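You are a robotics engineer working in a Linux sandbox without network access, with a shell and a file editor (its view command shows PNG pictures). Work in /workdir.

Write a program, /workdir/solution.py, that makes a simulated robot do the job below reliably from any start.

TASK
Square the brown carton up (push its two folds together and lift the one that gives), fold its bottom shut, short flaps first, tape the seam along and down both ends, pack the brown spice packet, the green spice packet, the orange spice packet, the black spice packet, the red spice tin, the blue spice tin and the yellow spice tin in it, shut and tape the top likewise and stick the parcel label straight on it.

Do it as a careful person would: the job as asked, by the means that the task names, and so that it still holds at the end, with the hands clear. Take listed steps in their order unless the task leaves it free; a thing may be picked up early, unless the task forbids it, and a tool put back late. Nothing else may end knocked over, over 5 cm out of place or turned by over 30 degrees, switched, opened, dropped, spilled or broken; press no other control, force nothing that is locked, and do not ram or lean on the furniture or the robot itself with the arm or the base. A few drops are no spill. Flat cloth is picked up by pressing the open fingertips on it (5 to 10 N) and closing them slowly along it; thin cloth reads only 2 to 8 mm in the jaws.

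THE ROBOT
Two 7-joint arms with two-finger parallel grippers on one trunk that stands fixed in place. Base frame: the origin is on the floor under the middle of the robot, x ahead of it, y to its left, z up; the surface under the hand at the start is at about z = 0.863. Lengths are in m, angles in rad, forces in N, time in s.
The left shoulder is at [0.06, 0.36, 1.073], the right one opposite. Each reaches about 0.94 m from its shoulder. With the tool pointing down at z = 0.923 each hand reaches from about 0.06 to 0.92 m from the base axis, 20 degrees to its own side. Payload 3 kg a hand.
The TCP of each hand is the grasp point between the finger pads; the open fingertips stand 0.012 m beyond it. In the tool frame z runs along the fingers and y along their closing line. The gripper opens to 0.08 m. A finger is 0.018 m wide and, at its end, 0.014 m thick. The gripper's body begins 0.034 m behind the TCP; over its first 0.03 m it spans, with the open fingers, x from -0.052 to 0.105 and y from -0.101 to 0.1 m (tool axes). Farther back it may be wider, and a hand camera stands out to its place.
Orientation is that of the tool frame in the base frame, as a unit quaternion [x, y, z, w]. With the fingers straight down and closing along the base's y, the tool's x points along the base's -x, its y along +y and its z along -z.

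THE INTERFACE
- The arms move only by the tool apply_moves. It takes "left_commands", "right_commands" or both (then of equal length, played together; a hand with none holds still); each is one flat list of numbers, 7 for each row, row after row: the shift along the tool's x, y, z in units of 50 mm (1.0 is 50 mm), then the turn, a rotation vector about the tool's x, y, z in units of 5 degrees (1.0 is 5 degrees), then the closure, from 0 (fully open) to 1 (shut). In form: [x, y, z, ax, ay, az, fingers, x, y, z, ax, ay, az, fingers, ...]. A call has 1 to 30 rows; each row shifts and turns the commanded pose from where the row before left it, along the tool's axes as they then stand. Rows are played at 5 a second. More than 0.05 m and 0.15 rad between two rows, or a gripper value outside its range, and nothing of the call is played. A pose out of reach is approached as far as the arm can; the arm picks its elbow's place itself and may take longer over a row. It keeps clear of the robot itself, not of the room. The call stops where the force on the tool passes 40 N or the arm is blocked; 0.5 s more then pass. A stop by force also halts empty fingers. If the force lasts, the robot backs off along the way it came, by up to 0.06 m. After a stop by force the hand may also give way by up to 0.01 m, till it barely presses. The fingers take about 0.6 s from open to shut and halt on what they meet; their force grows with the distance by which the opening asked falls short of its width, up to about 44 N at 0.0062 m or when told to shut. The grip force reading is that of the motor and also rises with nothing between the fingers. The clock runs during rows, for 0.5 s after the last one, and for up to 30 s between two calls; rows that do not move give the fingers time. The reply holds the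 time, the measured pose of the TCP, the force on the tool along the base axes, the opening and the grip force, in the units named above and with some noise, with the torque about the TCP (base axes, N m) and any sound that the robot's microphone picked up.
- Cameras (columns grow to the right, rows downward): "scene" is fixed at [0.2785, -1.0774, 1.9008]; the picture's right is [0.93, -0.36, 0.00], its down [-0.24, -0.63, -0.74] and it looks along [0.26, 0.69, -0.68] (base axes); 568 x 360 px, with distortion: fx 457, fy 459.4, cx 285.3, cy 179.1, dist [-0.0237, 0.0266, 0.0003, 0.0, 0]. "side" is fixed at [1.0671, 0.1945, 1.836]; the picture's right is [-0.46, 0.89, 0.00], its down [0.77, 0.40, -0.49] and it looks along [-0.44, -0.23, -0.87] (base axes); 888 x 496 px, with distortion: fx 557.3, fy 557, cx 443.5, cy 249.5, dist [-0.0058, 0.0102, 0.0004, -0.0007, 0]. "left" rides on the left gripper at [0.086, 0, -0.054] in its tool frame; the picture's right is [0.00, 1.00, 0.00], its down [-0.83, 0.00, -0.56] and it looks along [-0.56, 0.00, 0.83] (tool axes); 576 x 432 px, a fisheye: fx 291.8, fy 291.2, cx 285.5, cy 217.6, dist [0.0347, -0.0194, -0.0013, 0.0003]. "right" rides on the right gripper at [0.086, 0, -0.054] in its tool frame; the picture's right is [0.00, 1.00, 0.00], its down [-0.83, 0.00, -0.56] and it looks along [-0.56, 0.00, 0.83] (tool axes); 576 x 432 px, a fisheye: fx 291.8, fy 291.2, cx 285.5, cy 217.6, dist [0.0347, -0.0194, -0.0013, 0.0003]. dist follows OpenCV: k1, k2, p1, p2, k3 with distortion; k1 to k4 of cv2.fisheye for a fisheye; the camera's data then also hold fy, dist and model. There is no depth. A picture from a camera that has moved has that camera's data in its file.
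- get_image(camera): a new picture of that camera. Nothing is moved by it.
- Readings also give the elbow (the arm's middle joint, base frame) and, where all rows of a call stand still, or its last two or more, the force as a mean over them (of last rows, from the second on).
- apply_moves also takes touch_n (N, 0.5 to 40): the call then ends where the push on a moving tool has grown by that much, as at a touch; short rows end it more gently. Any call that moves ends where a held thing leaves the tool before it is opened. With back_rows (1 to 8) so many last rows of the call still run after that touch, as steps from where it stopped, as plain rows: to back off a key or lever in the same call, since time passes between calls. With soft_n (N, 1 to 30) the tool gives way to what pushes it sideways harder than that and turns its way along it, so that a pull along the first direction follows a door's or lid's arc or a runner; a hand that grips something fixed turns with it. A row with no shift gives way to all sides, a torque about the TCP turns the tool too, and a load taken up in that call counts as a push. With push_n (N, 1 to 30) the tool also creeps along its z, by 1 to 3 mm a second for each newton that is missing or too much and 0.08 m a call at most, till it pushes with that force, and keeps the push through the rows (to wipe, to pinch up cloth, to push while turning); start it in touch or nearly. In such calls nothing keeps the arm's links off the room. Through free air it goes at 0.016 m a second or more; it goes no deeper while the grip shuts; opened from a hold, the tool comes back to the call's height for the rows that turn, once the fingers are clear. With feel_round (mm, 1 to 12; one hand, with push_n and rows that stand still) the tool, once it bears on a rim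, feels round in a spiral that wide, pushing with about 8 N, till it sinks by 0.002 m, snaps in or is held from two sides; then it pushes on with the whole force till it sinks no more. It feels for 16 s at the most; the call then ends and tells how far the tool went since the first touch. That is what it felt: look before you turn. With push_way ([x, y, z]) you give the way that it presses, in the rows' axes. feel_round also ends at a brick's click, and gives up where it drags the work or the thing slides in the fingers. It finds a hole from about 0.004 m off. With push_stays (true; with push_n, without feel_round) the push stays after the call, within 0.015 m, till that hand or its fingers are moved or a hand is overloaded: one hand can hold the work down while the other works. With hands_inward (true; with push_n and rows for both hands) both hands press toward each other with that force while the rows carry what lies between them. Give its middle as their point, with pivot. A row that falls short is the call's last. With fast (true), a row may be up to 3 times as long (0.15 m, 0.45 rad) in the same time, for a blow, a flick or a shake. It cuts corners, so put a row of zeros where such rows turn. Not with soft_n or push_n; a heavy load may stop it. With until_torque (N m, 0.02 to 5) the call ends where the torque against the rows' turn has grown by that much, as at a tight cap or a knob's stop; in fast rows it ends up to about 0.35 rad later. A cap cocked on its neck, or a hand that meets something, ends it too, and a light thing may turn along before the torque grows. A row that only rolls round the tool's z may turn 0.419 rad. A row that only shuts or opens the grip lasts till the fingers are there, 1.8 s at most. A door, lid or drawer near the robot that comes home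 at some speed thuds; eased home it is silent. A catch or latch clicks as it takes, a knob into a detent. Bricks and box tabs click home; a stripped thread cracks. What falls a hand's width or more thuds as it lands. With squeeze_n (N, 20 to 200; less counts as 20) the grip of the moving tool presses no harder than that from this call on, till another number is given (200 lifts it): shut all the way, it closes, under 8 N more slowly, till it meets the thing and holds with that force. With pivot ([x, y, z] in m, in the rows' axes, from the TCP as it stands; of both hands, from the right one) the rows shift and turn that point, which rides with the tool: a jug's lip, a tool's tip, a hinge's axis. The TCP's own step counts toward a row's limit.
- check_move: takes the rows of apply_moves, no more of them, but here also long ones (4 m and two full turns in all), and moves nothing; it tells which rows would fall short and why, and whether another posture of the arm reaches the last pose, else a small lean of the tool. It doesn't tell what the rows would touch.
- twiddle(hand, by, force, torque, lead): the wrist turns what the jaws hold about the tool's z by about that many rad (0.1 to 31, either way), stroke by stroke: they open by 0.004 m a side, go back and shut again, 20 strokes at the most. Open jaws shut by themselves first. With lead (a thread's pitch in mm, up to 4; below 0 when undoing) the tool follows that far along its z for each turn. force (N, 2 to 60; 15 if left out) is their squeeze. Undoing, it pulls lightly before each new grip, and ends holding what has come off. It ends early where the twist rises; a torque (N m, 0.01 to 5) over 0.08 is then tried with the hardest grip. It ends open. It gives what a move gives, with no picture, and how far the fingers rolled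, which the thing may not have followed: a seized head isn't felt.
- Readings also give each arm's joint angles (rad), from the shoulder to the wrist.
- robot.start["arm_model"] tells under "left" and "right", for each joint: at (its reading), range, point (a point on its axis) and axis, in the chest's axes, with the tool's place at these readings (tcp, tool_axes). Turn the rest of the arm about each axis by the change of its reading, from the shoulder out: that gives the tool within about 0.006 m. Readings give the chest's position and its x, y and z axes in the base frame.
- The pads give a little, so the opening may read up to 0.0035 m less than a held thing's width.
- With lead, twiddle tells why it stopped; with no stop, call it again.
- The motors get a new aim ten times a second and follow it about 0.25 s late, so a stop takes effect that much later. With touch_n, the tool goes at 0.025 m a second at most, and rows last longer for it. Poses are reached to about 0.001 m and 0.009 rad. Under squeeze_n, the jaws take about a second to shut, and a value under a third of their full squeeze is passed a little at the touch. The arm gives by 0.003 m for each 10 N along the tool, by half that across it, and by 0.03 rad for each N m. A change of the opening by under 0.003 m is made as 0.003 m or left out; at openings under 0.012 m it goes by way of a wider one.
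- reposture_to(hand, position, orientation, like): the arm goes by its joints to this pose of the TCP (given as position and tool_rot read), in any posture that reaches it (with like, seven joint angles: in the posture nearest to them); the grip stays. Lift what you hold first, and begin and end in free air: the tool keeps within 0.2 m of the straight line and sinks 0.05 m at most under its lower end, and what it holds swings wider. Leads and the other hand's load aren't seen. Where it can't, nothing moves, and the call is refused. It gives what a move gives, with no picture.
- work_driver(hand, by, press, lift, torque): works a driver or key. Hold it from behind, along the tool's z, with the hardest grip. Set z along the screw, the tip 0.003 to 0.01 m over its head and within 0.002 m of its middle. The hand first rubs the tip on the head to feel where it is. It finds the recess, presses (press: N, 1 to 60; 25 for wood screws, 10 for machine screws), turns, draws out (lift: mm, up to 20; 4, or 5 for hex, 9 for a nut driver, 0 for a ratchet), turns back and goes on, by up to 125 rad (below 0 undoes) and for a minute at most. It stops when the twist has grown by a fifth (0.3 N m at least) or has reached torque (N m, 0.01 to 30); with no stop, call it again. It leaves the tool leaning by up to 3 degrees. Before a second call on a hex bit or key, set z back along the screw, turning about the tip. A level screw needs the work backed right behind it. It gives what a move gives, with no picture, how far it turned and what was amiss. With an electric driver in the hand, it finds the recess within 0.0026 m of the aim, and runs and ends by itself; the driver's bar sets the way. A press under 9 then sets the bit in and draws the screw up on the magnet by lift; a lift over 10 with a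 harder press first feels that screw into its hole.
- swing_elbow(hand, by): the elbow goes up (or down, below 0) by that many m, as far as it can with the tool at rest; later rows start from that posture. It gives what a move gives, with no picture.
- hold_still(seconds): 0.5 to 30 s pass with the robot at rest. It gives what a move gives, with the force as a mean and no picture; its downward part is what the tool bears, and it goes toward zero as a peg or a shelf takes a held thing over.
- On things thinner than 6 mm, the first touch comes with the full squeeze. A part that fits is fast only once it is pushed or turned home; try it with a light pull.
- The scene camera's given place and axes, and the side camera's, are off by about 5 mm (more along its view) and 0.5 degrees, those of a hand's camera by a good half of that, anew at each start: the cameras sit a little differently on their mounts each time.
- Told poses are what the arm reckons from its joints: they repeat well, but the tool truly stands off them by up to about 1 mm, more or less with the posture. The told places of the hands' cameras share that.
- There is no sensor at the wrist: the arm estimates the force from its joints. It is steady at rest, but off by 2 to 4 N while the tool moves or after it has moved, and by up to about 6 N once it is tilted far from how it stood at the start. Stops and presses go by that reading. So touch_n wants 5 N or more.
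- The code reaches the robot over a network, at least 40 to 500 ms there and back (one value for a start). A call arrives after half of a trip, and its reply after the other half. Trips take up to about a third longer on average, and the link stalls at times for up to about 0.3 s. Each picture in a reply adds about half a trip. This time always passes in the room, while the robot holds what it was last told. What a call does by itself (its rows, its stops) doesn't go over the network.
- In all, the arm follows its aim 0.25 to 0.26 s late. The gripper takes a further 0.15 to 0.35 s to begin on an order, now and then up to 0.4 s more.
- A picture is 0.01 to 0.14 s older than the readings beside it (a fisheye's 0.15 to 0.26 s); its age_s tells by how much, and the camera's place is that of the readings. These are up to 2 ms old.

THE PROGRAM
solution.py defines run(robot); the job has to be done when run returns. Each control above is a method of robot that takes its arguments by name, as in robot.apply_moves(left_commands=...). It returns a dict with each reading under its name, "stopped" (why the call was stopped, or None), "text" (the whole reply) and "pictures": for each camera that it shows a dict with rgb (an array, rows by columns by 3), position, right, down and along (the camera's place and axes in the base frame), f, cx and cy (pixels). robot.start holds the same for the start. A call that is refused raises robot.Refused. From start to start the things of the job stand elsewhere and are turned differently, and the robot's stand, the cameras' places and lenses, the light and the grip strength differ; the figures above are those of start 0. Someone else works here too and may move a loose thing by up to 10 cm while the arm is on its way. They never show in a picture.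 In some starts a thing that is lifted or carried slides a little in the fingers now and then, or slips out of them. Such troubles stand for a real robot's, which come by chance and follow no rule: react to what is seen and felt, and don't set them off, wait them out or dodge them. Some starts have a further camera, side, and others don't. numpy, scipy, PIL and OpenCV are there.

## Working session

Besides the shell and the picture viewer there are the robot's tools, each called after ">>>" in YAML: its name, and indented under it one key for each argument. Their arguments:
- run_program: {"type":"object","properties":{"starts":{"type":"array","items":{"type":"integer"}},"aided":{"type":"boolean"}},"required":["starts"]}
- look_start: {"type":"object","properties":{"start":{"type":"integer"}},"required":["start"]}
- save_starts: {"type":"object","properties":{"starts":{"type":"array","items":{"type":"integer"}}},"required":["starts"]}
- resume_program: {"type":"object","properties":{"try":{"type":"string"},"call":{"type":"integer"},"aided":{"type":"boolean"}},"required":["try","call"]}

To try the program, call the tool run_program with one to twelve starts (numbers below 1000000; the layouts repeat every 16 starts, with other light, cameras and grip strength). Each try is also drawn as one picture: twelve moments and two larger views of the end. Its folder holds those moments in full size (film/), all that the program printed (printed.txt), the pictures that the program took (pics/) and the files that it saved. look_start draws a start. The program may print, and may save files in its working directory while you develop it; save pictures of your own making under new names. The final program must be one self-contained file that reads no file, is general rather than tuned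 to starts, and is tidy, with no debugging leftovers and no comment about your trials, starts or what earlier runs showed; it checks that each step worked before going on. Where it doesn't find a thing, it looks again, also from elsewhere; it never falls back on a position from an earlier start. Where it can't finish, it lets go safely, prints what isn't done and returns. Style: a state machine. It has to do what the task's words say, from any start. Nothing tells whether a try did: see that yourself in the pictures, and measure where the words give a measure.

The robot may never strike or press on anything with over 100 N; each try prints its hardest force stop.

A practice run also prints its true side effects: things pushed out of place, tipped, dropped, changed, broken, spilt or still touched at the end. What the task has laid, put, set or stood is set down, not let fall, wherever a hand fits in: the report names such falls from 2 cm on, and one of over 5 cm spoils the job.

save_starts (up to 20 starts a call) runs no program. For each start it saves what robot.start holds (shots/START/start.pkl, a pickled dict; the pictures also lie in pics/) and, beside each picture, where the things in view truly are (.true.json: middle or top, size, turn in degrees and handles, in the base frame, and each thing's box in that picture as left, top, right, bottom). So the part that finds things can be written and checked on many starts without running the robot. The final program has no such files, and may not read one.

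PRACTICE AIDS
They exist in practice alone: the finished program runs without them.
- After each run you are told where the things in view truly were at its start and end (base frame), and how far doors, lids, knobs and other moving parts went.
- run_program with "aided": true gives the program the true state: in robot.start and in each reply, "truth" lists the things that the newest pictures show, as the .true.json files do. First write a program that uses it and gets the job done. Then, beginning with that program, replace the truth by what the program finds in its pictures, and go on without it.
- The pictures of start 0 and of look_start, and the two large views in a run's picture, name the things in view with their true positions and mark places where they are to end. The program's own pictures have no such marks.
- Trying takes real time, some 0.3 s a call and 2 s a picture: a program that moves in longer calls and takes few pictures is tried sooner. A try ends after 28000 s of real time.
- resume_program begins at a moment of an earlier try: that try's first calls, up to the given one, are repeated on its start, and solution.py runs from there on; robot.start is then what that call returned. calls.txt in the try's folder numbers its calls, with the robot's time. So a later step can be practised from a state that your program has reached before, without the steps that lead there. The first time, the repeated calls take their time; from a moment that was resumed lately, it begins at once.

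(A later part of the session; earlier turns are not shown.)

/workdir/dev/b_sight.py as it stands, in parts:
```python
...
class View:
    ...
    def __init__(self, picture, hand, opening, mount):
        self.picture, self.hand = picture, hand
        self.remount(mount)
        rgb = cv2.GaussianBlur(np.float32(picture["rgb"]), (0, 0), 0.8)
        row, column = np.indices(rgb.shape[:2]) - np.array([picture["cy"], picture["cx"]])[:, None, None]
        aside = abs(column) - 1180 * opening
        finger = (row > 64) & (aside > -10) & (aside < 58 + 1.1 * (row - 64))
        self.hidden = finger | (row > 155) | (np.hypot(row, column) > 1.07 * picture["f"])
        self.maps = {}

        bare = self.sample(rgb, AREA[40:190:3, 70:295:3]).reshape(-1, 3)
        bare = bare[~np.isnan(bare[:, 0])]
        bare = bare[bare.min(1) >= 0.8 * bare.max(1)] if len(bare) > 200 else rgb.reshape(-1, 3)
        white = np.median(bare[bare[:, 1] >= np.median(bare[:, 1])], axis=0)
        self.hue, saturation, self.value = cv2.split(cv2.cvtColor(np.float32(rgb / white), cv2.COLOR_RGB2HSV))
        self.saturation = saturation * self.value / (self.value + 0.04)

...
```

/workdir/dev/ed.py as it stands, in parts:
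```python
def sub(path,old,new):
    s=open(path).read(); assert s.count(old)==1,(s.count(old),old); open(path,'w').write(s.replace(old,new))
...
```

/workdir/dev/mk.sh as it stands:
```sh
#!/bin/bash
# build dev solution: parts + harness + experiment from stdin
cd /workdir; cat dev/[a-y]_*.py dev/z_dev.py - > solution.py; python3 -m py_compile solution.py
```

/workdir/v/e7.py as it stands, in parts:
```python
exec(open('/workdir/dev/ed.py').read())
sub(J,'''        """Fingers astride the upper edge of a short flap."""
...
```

```bash
cd /workdir; sed -n 431,870p dev/d_job.py
```

```text
        p, R = box.pinch(1, 0.035)
        arms.travel(left=[(p + 0.04 * box.d, R, 0.07), (p,)], right=[(*box.pinch(-1, 0.035), 0.07), ()])
        arms.trim(*HANDS)
        if self.both(lambda k: [box.pinch(k, -0.015)], touch_n=8):
            raise Trouble("a finger came down on a flap")
        arms.shut(*HANDS)
        ways = [Box(pose, box.height) for pose in np.linspace(box.pose, goal, 8)]
        self.both(lambda k: [way.pinch(k, -0.007) for way in ways] + [ways[-1].pinch(k, -0.0155)], speed=0.08, spin=0.5)
        self.both(lambda k: [(None, None, 0.06)] * 3 + [(*ways[-1].pinch(k, 0.035), 0.08)])
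        self.box = ways[-1]
        self.find_box(0)
        if not self.box.stands_at(goal, 1):
            raise Trouble("the carton did not stay where it was put")
        return "pack" if packing else "fold"

    # ------------------------------------------------------------ shutting and taping

    def fold(self):
        """Folds the short flaps in, then holds them down with one hand while the first long flap goes over them."""
        arms = self.arms
        if self.attempt:
            self.find_box(0, 20, 35, 50)
        box = self.box

        def short(inside, up):
            return {h: box.short_flap(k, inside, up) for h, k in SIDE.items()}

        def between(up):
            return box.at(0, 0.045, up + 0.012), tool(-Z, box.s)

        def pushing(hand, angle):
            """The fingertips begin on the flap's edge, so that they press the carton down rather than over."""
            r, lap = np.interp(angle, [0, 35, 60, 90], [0.082, 0.082, 0.07, 0.052]), np.interp(angle, [35, 60], [0.009, 0])
            off = 0.002 + 0.018 * max(0, sind(angle - 60))
            return box.long_flap(SIDE[hand], r * sind(angle) - off * cosd(angle) + lap * cosd(30), r * cosd(angle) + off * sind(angle) + lap * sind(30))

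        def swing(hand):
            arms.move(**{hand: [pushing(hand, 1)]}, speed=0.03)
            arms.sweep(lambda angle: {hand: pushing(hand, angle)}, [1, 35, 60, 93], speed=0.04)

        arms.travel(**{h: [step] for h, step in short(-0.02, 0.1).items()})
        arms.trim(*HANDS)
        arms.sweep(short, [(-0.02, 0.1), (-0.02, 0.05), (0.024, 0.05), (0.024, -0.014)], speed=0.06)
        arms.wait(4)
        arms.sweep(short, [(0.024, -0.014), (0.024, 0.04), (0.01, 0.11)], speed=0.08)
        arms.move(**{h: [(arms.aim[h][0] + 0.07 * k * box.s,)] for h, k in SIDE.items()})
        arms.move(left=[between(0.11), between(0.05)], right=[box.long_flap(-1, -0.03, 0.12), box.long_flap(-1, 0.006, 0.1)])
        arms.move(left=[between(-0.012)], speed=0.05)
        swing("right")
        arms.move(left=[between(0.1), box.long_flap(1, 0.006, 0.115), box.long_flap(1, 0.006, 0.1)])
        swing("left")
        arms.wait(2)
        self.both(lambda k: [box.long_flap(k, inside, up) for inside, up in ((0.04, 0.035), (-0.02, 0.07), (-0.05, 0.12))], speed=0.08)
        if self.find_box(0, 20, 35, 50) < 30:
            raise Trouble("the flaps did not stay folded")
        return "tape"

    def tape(self):
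        if self.attempt:
            self.find_box(50, 90)
        self.bring_gun(self.room.gun_stand(self.gun_home), self.room.can_take_gun)
        if not self.box.stands_at(SHUT_AT):
            self.push_back()
        if not (self.attempt and self.taped()):
            self.hold_flaps()
            self.take_gun()
            self.lay_tape()
            self.return_gun()
            if not self.taped():
                raise Trouble("the tape has gaps")
        return "flip" if self.side == "bottom" else "label"

    def push_back(self):
        """Slides the shut carton back to its working place by two opposite corners."""
        self.find_box(50, 90)
        arms, start = self.arms, self.box
        end = 1 if start.pose[2] < SHUT_AT[2] else -1

        def holding(t, gap, up):
            box = Box(start.pose + t * (SHUT_AT - start.pose), start.height)
            return {h: box.corner(k, k * end, gap, up) for h, k in SIDE.items()}

        arms.travel(**{h: [step] for h, step in holding(0, 0.01, 0.1).items()})
        arms.trim(*HANDS)
        if arms.sweep(holding, [(0, 0.01, 0.1), (0, 0.01, 0.005), (0, 0.01, -0.018)], touch_n=15):
            raise Trouble("a finger came down on the carton")
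        arms.sweep(holding, [(0, 0.01, -0.018), (0, 0.001, -0.018), (1, 0.001, -0.018), (1, 0.01, -0.018), (1, 0.01, 0.1)], speed=0.05, spin=0.3)
        self.box = Box(SHUT_AT, start.height)
        self.find_box(50, 90)
        if not self.box.stands_at(SHUT_AT):
            raise Trouble("the carton is not at its working place")

    def taped(self):
        return self.find_box(50, 90, first=self.box.ends()) == 90 and min(self.box.tape_seen(*self.views[:2])) > 0.06

    def gun_grasp(self, back=0.0):
        pose = self.room.at["gun"]
        return placed(GUN_GRIP - back * X, pose), turn(Z, pose[2]) @ GUN_TOOL

    def bring_gun(self, goal, fits=lambda pose: True):
        """Sees to it that the tape gun lies near that pose, the right way up."""
        room = self.room
        for _ in range(10):
            self.find_again("right", ["gun"])
            pose, form = room.at["gun"], room.form["gun"]
            wanted = goal if form == "gun" else gun_in_the_open(wrap(90 if form in HUB_SIDE else 0, pose[2], 180))
            there = math.dist(pose[:2], wanted[:2]) < 0.025 and abs(wrap(pose[2] - wanted[2])) < 12
            if form in HUB_SIDE and (steps := room.gun_tipping()):
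                self.tip_gun(steps)
            elif form == "gun upside down" and there:
                self.turn_gun_over()
            elif form == "gun" and there and fits(pose):
                return
            else:
                self.slide_gun(wanted)
        raise Trouble("can't get the tape gun to its place")

    def grip_gun(self, p, R, opening, newtons):
        arms = self.arms
        arms.travel(right=[(reachable("right", np.array([*p[:2], TABLE + 0.3]), R), R, opening), (p + 0.1 * Z,), (p + 0.04 * Z,)])
        arms.trim("right")
        if arms.move(right=[(p,)], touch_n=8):
            raise Trouble("the hand met something on its way to the tape gun")
        arms.shut("right", newtons=newtons)
        arms.check_grip("right", 0.015)

    def slide_gun(self, goal):
        """Shifts the gun by the top of its handle, with the hand's body high enough to pass over the label's feeder."""
        steps = self.room.gun_slide(goal)
        self.grip_gun(*steps[0], 0.05, 200)
        self.arms.move(right=steps, speed=0.04, spin=0.3)
        self.arms.move(right=[(None, None, 0.05)] * 3 + [(steps[-1][0] + 0.2 * Z,)])

    def tip_gun(self, steps):
        """Leans the gun past its balance, and draws the open fingers out from under it."""
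        arms, (p, R) = self.arms, steps[-1]
        self.grip_gun(*steps[0], 0.08, 20)
        arms.move(right=steps[:-1], speed=0.04, spin=0.3)
        arms.move(right=[(None, None, 0.08)] * 3 + [(p,)], speed=0.03)
        arms.move(right=[(reachable("right", p + 0.2 * Z, R),)])

    def turn_gun_over(self):
        """Lets the gun hang from the end of its handle, and lays it down to the other side."""
        arms, pose = self.arms, self.room.at["gun"]
        p, (x, y, _) = placed((-0.047, 0, 0.022), pose), gun_in_the_open(0)

        def hanging(ahead, height, pitch):
            return {"right": (np.array([x - 0.047 + ahead, y, TABLE + height]), down(0, pitch))}

        self.grip_gun(p, down(pose[2] + 180), 0.05, 20)
        arms.move(right=[(p + 0.31 * Z,)], speed=0.08)
        arms.travel(right=[hanging(0.3, 0.33, 0)["right"]], speed=0.12, spin=0.5)
        arms.sweep(hanging, [(0.3, 0.33, 0), (0.28, 0.32, 40), (0.21, 0.28, 40), (0.13, 0.23, 30), (0.05, 0.14, 15), (0.01, 0.06, 0), (0, 0.031, 0)], speed=0.06, spin=0.4)
        arms.move(right=[(None, None, 0.05)] * 3 + [hanging(0, 0.25, 0)["right"]])

    def hold_flaps(self):
        arms, box = self.arms, self.box
        arms.travel(left=[box.astride(0.1, 0.075)])
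        arms.move(left=[box.astride(*key) for key in ((0.05, 0.075), (0.035, 0.055), (0.02, 0.04), (-0.002, 0.04))], speed=0.05)
        arms.press("left", -Z, 14)

    def take_gun(self):
        """Grips the handle with one finger up against the roll, which braces the gun in the jaws."""
        arms, (p, R) = self.arms, self.gun_grasp(0.015)
        arms.travel(right=[(p + 0.3 * Z, R, 0.05), (p + 0.15 * Z,)])
        self.room.at["gun"] = self.confirm("right", "gun", 0.02)
        p, R = self.gun_grasp(0.015)
        arms.move(right=[(p + 0.06 * Z, R)])
        arms.trim("right")
        self.confirm("right", "gun", 0.008)
        if arms.move(right=[(p,)], touch_n=8):
            raise Trouble("the hand met something on its way to the tape gun")
        p, R = self.gun_grasp(-0.005)
        arms.move(right=[(None, None, 0.028)] * 3 + [(p,), (), ()], speed=0.02)
        arms.shut("right")
        if not 0.018 < arms.opening("right") < 0.025:
            raise Trouble("the tape gun is not in the fingers")
        arms.loaded, self.put_back = ("right",), self.return_gun
        self.lifted.add("gun")
        arms.move(right=[(p + 0.03 * Z,), (p + 0.1 * Z,)], speed=0.1)

    def lay_tape(self):
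        """Up one end, along the seam and down the other end, while the left hand holds the flaps."""
        arms, box = self.arms, self.box

        def roll(keys, **options):
            arms.sweep(lambda along, up, lean: {"right": box.roller(along, up, lean)}, keys, **options)

        arms.travel(right=[(GATE,), box.gun_aside(0.03, 0.22), box.roller(-0.2, 0.15, 45)])
        roll([(-0.2, 0.15, 45), (-0.16, 0.06, -5), (-0.15, -0.06, -5)])
        arms.trim("right")
        arms.heard, firm = "", np.interp(arms.last["right_grip_force"], [22, 34], [0, 0.006])
        for n, wall in enumerate(-0.12 - firm + np.array([0, 0.004, 0.008])):
            dabs = [(along, up, -5) for up in np.linspace(-0.058, -0.006, 6) for along in (-0.128, wall, wall)]
            roll([(-0.15, 0.005, -5)] * (n > 0) + [(-0.15, -0.06, -5), *dabs, (-0.127, 0.008, -5)], speed=0.05)
            if "rip" in arms.heard:
                break
        up = 0.018
        roll([(-0.127, 0.008, -5), (-0.127, up, 0)] + [(-0.113, up, 22)] * 4)
        free, push = arms.force("right")[2], 0
        while push < 6.5:
            up -= min(8 - push, 6) * 0.00022
            if up < 0.003:
                raise Trouble("the roller does not bear on the carton")
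            roll([(-0.113, up, 22)] * 3)
            push = arms.force("right")[2] - free
        roll([(-0.113, up, 22), (-0.045, up, 22)], speed=0.05)
        arms.move(left=[box.astride(0.03, 0.04), *(box.long_flap(1, 0.04, *key) for key in ((0.045, 0.07), (0.03, 0.03), (0.014, 0.03)))], speed=0.1)
        arms.raise_elbow("left")
        arms.press("left", -Z, 18)
        roll([(-0.045, up, 22), (-0.045, up - 0.002, 40), (-0.045, up - 0.006, 56)])
        roll([(-0.045, up - 0.006, 56), (0.112, up - 0.006, 56)], speed=0.05)
        roll([(0.112, up - 0.006, 56), (0.122, up - 0.002, 56), (0.13, 0.014, 56), (0.142, 0.01, 56), (0.143, -0.008, 56)], speed=0.04)
        wall = 0.127 + firm / 4
        roll([(0.143, -0.008, 56), (wall, -0.006, 56), (wall, -0.006, 56), (wall, -0.06, 56)], speed=0.04)
        roll([(wall, -0.06, 56), (0.15, -0.06, 56), (0.16, 0.06, 56)], speed=0.1)
        arms.move(left=[box.long_flap(1, 0.04, 0.04, 0.03), box.long_flap(1, -0.08, 0.12, 0.03)])
        arms.travel(right=[box.roller(0.15, 0.08, 70), box.gun_aside(0.08, 0.22 + box.height / 3)])

    def return_gun(self):
        arms, (p, R) = self.arms, self.gun_grasp()
        arms.check_grip("right", 0.015)
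        start = arms.aim["right"][0]
        if start[1] > -0.2:
            arms.move(right=[(start + 0.08 * Z,)], speed=0.08)
            arms.unwind("right")
            arms.travel(right=[self.box.gun_aside(0.05, 0.35)])
        arms.travel(right=[(GATE + 0.05 * Z, R), (p + 0.1 * Z,), (p + 0.06 * Z,)])
        arms.trim("right")
        arms.move(right=[(p + 0.001 * Z,)], touch_n=12)
        arms.loaded = ()
        arms.move(right=[(None, None, 0.04)] * 3 + [self.gun_grasp(0.012), (p + 0.1 * Z,), (p + 0.3 * Z,)])

    def flip(self):
        """Turns the carton over between the fingertips, which hold it only while they stand nearly square on its walls."""
        if self.attempt:
            self.find_box(90 if self.side == "bottom" else 0)
        if self.side == "top":
            return "place"
        arms, start = self.arms, self.box

        def holding(gap, height, roll, tilt):
            box = Box(start.pose - 0.015 * start.s * roll / 180, start.height)
            return {h: box.flank(k, gap, height, roll, tilt) for h, k in SIDE.items()}

        arms.travel(**{h: [step] for h, step in holding(0.07, 0.27, 0, 90).items()})
        arms.sweep(holding, [(0.07, 0.27, 0, 90), (0.05, 0.18, 0, 35), (0.015, 0.137, 0, 14)])
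        arms.trim(*HANDS)
        arms.sweep(holding, [(0.015, 0.137, 0, 14), (0.005, 0.127, 0, 14), (-0.004, 0.127, 0, 14)], speed=0.03)
        if (arms.force("left") - arms.force("right")) @ start.s < 8:
            raise Trouble("the hands do not bear on the carton")
        arms.loaded, self.put_back = HANDS, arms.lower
        arms.sweep(holding, [(-0.004, 0.127, 0, 14), (-0.004, 0.19, 0, 0)], speed=0.06, spin=0.4)
        arms.sweep(holding, [(-0.004, 0.19, 0, 0), (-0.004, 0.19, 180, 0)], spin=0.5)
        self.side = "top"
        arms.sweep(holding, [(-0.004, 0.19, 180, 0), (-0.004, 0.1, 180, -14), (-0.004, 0.078, 180, -14)], speed=0.06, spin=0.4)
        arms.sweep(holding, [(-0.004, 0.078, 180, -14), (-0.004, 0.063, 180, -14)], speed=0.02)
        arms.loaded = ()
        arms.sweep(holding, [(-0.004, 0.063, 180, -14), (0.008, 0.066, 180, -14), (0.03, 0.11, 180, -22), (0.07, 0.2, 180, -30), (0.09, 0.28, 160, -70)], speed=0.1)
        self.find_box(0)
        return "place"

    # ------------------------------------------------------------ packing

    def pack(self):
        """Brings the next item into the middle of a lane: packets into the left one, tins into the right one."""
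        if len(self.packed) == len(ITEMS):
            return "place"
        arms, room, name = self.arms, self.room, ITEMS[len(self.packed)]
        lane = -1 if name in TINS else 1
        stray = self.fallen_in(name, lane) if self.attempt and name in self.lifted else None
        if self.attempt:
            self.find_box(0)
        if stray is not None:
            along = np.clip((stray - self.box.pose)[:2] @ self.box.d[:2], -0.016, 0.016)
            return self.stow(name, lane, along, *self.regrip(lane, along))
        if self.attempt or not self.packed:
            self.find_again("left", ITEMS[len(self.packed):])
        if not room.grasp(name, room.at[name], True):
            self.park(name)
            return "pack"
        p, R, _ = self.pick(name, True)
        self.track_box()
        arms.move(left=[self.above(p, R, 0.25)])
        for lane in (lane, -lane):
            along = -0.016 if lane > 0 and not self.slots[lane] else 0
            arms.travel(left=[self.box.inside(lane, along, 0.25)])
            height = self.reach_in(lane, along)
            arms.check_grip("left", 0.03)
            if height < 0.085:
                return self.stow(name, lane, along, height, height < 0.056)
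            arms.move(left=[self.box.inside(lane, along, 0.25)])
        raise Trouble(f"there is no room in the carton for the {name} item")

    def track_box(self):
        """Measures the open carton anew with the right hand's camera, which watches it during the packing."""
        pose, score = refine([self.view("right")], standing(CREASE["top"], 0), self.box.pose, 0.025)
        if score < 1.5 * SEEN:
            raise Trouble("the carton is not where it was")
        self.box, self.room.at["open"] = Box(pose, CREASE["top"]), pose

    def fallen_in(self, name, lane):
        """The pose of an item that has gone from the table and shows in the carton."""
        box, [(colour, corners)] = self.box, SHAPES[name]
        if search(self.look(LOOKOUTS[0]) + self.look(LOOKOUTS[1]), SHAPES[name], YAWS[name], self.room.region(name))[1] > 1.5 * SEEN:
            return None
        views = [view for along in (0.07, -0.07) for view in self.look({"left": (box.at(along, 0.045, 0.23), box.pose[2] + 90, 0)})]
        for view in views:
            view.learn("not card", placed(lattice(-0.06, 0.06, -0.08, 0.08, 0.008, 0.008, 0.01), box.pose)[None])
        along, across = (abs((AREA - box.at(0, 0, 0)) @ box.d), (AREA - box.at(0, 0, 0)) @ box.s)
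        inside = (along < 0.1) & (abs(across) < 0.07)
        searches = [("not card", 0.006, inside & (along < 0.04) & (lane * across > -0.01)), (colour, 0.006, inside), (colour, 0.045, inside)]
        pose, score = max((search(views, [(look, corners + layer * Z)], YAWS[name], where) for look, layer, where in searches), key=lambda fit: fit[1])
        return pose if score > 1.3 * SEEN else None

    def reach_in(self, lane, along):
        """Lowers the left hand into the carton, and returns the height that it gets down to."""
        self.arms.trim("left")
        self.arms.move(left=[self.box.inside(lane, along, 0.17)])
        self.arms.move(left=[self.box.inside(lane, along, 0.041)], touch_n=8)
        return self.arms.aim["left"][0][2] - TABLE

    def regrip(self, lane, along):
        """Lifts a loose item a little off the carton's floor. Returns the hand's height, and whether it has the item."""
        arms = self.arms
        arms.travel(left=[(*self.box.inside(lane, along, 0.25), 0.08)])
        if (height := self.reach_in(lane, along)) < 0.045:
            arms.shut("left", newtons=20)
        arms.move(left=[self.box.inside(lane, along, height + 0.007)], speed=0.03)
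        return height + 0.007, 0.03 < arms.opening("left") < 0.055

    def stow(self, name, lane, along, height, on_floor, retries=2):
        """Sets the item down. One that is to go to an end must lie on the short flap there, or it catches on its edge."""
        arms, box = self.arms, self.box
        end, inner = self.slots[lane][0] if on_floor and self.slots[lane] else (0, 0)
        p, R = box.inside(lane, {1: 0.028, 0: along, -1: -0.022}[end], height)
        arms.move(left=[(p, R)], speed=0.04, spin=0.3)
        arms.loaded = ()
        self.packed.add(name)
        self.room.at.pop(name, None)
        arms.move(left=[(None, None, min(arms.opening("left") + 0.011, 0.08))] * 4 + [(p - 0.03 * R[:, 2],)], speed=0.05)
        pushed = end and self.push(lane, end, inner)
        arms.move(left=[(*box.inside(lane, 0, height + 0.04), 0.04), box.inside(lane, 0, 0.25)], speed=0.1)
        if end:
            self.track_box()
            if pushed and end * (self.box.at(0, 0, 0) - box.at(0, 0, 0)) @ box.d < 0.016:
                self.slots[lane].pop(0)
            elif retries:
                return self.stow(name, lane, 0.01 * end, *self.regrip(lane, 0.01 * end), retries - 1)
        return "pack"

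    def push(self, lane, end, inner):
        """Pushes an item to an end with the back of a finger, bit by bit in case the finger rides up on it."""
        arms, box, behind = self.arms, self.box, {1: -0.016, -1: 0.028}[end]
        arms.move(left=[(None, None, 0.0)] * 2 + [box.inside(lane, behind, 0.07)], speed=0.06, spin=0.4)
        if arms.move(left=[box.inside(lane, behind, 0.043)], touch_n=8):
            return False
        free = arms.force("left")[2]
        for reach in np.arange(inner - 0.014, end * behind + 0.008, -0.008)[::-1]:
            along = min(reach, 0.016)
            arms.move(left=[(*box.inside(lane, end * along, 0.041), 2 * (reach - along))] * 2, speed=0.04, spin=0.4)
            if arms.force("left")[2] - free > 6:
                return False
        return True

    # ------------------------------------------------------------ the label

    def label(self):
        """Peels the label off by its overhanging end, and lays it lengthwise on the top, far end first."""
        arms, room = self.arms, self.room
        if self.attempt:
            self.find_box(90)
            self.find_again("right", ["feeder"])
        p, R = camera_pose(placed((-0.18, 0, 0.33), room.at["feeder"]), room.at["feeder"][2], 32)
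        arms.travel(left=[camera_pose(*BESIDE["left"])], right=[(reachable("right", p, R), R, 0.08)])
        box, feeder = self.box, self.confirm("right", "feeder", 0.02)
        way = turn(Z, feeder[2]) @ X

        def peeling(ahead, up, pitch, opening):
            return *pinching(placed((ahead - 0.044, 0, 0.075 + up), feeder), way, pitch), opening

        arms.travel(right=[peeling(-0.02, 0.2, 55, 0.04), peeling(-0.02, 0.04, 55, 0.04)])
        arms.trim("right")
        arms.move(right=[peeling(-0.02, 0, 52, 0.04), peeling(0, 0, 49, 0.04), (), ()], speed=0.04, spin=0.3)
        arms.move(right=[peeling(0, 0, 49, 0.02)] * 3 + [peeling(0.002, 0.01, 49, 0.02), peeling(0.006, 0.02, 49, 0.02)], speed=0.03)
        arms.shut("right")
        with contextlib.suppress(Slipped):  # The label is too thin for the jaws to tell.
            arms.move(right=[peeling(0.006, 0.12, 49, 0)], speed=0.04)
        arms.move(right=[peeling(0, 0.2, 49, 0)], speed=0.04)
        view = self.view("right")
        if np.nanmean(view.sample(view.likeness("dark"), placed(lattice(0, 0.05, -0.03, 0.03, 0.075, 0.075, 0.01), feeder)[None])) < 0.5:
            raise Trouble("the label has stayed on its feeder")
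        far, way = box.at(-0.052, -0.04, 0.002), -box.d

        def laying(back, up, pitch):
            return {"right": pinching(far - back * way + up * Z, way, pitch)}

        arms.travel(right=[laying(0.059, 0.15, 45)["right"]], speed=0.15)
        arms.trim("right")
        arms.sweep(laying, [(0.059, 0.15, 45), (0.059, 0.083, 45), (0.078, 0.06, 45), (0.087, 0.042, 45), (0.0915, 0.028, 48), (0.092, 0.024, 50)], speed=0.03)
        arms.move(right=[(None, None, 0.014)] * 4)
        arms.sweep(laying, [(0.092, 0.024, 50), (0.12, 0.03, 50), (0.13, 0.08, 60)], speed=0.03)
        self.find_label()
        return "smooth"

    def find_label(self):
        self.find_box(90)
        pose, score = refine(self.views, SHAPES["label"], np.array([*self.box.at(0.005, -0.04, 0)[:2], self.box.pose[2]]), 0.02)
        if score < 2 * SEEN:
            raise Trouble("the label is not on the carton")
        return pose

    def smooth(self):
        """Presses the label down from end to end, and sees that it lies straight."""
        arms, box = self.arms, self.box
        arms.travel(right=[(box.at(-0.04, -0.04, 0.1), tool(-Z, box.d), 0.03)])
        for along in (-0.04, -0.01, 0.02, 0.05):
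            arms.move(right=[(arms.aim["right"][0] + 0.012 * Z,), (box.at(along, -0.04, 0.028),)])
            if not arms.move(right=[(box.at(along, -0.04, 0.002),)], speed=0.012, touch_n=9):
                raise Trouble("the hand did not meet the carton")
        arms.move(right=[(arms.aim["right"][0] + 0.15 * Z,)])
        if abs(self.find_label()[2] - self.box.pose[2]) > 8:
            print("Not done: the label is not straight.")
        return "tidy"

    def tidy(self):
        """Slides the tape gun back to its own place, if it had to be shifted."""
        self.bring_gun(self.gun_home)
        return "done"


def run(robot):
    Job(robot).run()
```

```bash
cd /workdir; cat dev/ed.py; cat dev/sm.sh; python3 - <<'E'
exec(open('dev/ed.py').read())
sub(B,'''        bare = bare[~np.isnan(bare[:, 0])]
        bare = bare[bare.min(1) >= 0.8 * bare.max(1)] if len(bare) > 200 else rgb.reshape(-1, 3)
''','''        bare = bare[bare.min(1) >= 0.8 * bare.max(1)]
        bare = bare if len(bare) > 50 else rgb.reshape(-1, 3)
''')
E
echo "def run(robot): dev(robot)" | dev/mk.sh; grep -n "bare = " dev/b_sight.py
```

```text
def sub(path,old,new):
    s=open(path).read(); assert s.count(old)==1,(s.count(old),old); open(path,'w').write(s.replace(old,new))
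def between(path,a,b,new):
    s=open(path).read(); assert s.count(a)==1,(s.count(a),a); i=s.index(a); j=s.index(b,i) if b else len(s); open(path,'w').write(s[:i]+new+s[j:])
J='/workdir/dev/d_job.py'; C='/workdir/dev/c_room.py'; A='/workdir/dev/a_motion.py'; B='/workdir/dev/b_sight.py'; ZD='/workdir/dev/z_dev.py'
#!/bin/bash
# summary of runs: states, troubles, vision errors
for d in /workdir/runs/${1:-$(basename $(/workdir/dev/last.sh) | cut -c1-3)}*; do echo "# $(basename $d)"; grep -E '^(==|!!|--)' $d/log.txt | sed 's/ (\(bottom\|top\), try 0)//; s/^== //; s/-- carton ([^)]*) key/c/' | tr '\n' ';' | cut -c1-${W:-1500}; echo; tail -n 3 $d/printed.txt | cut -c1-300; done
98:        bare = self.sample(rgb, AREA[40:190:3, 70:295:3]).reshape(-1, 3)
99:        bare = bare[bare.min(1) >= 0.8 * bare.max(1)]
100:        bare = bare if len(bare) > 50 else rgb.reshape(-1, 3)
225:    patterns, bare = [], []
```

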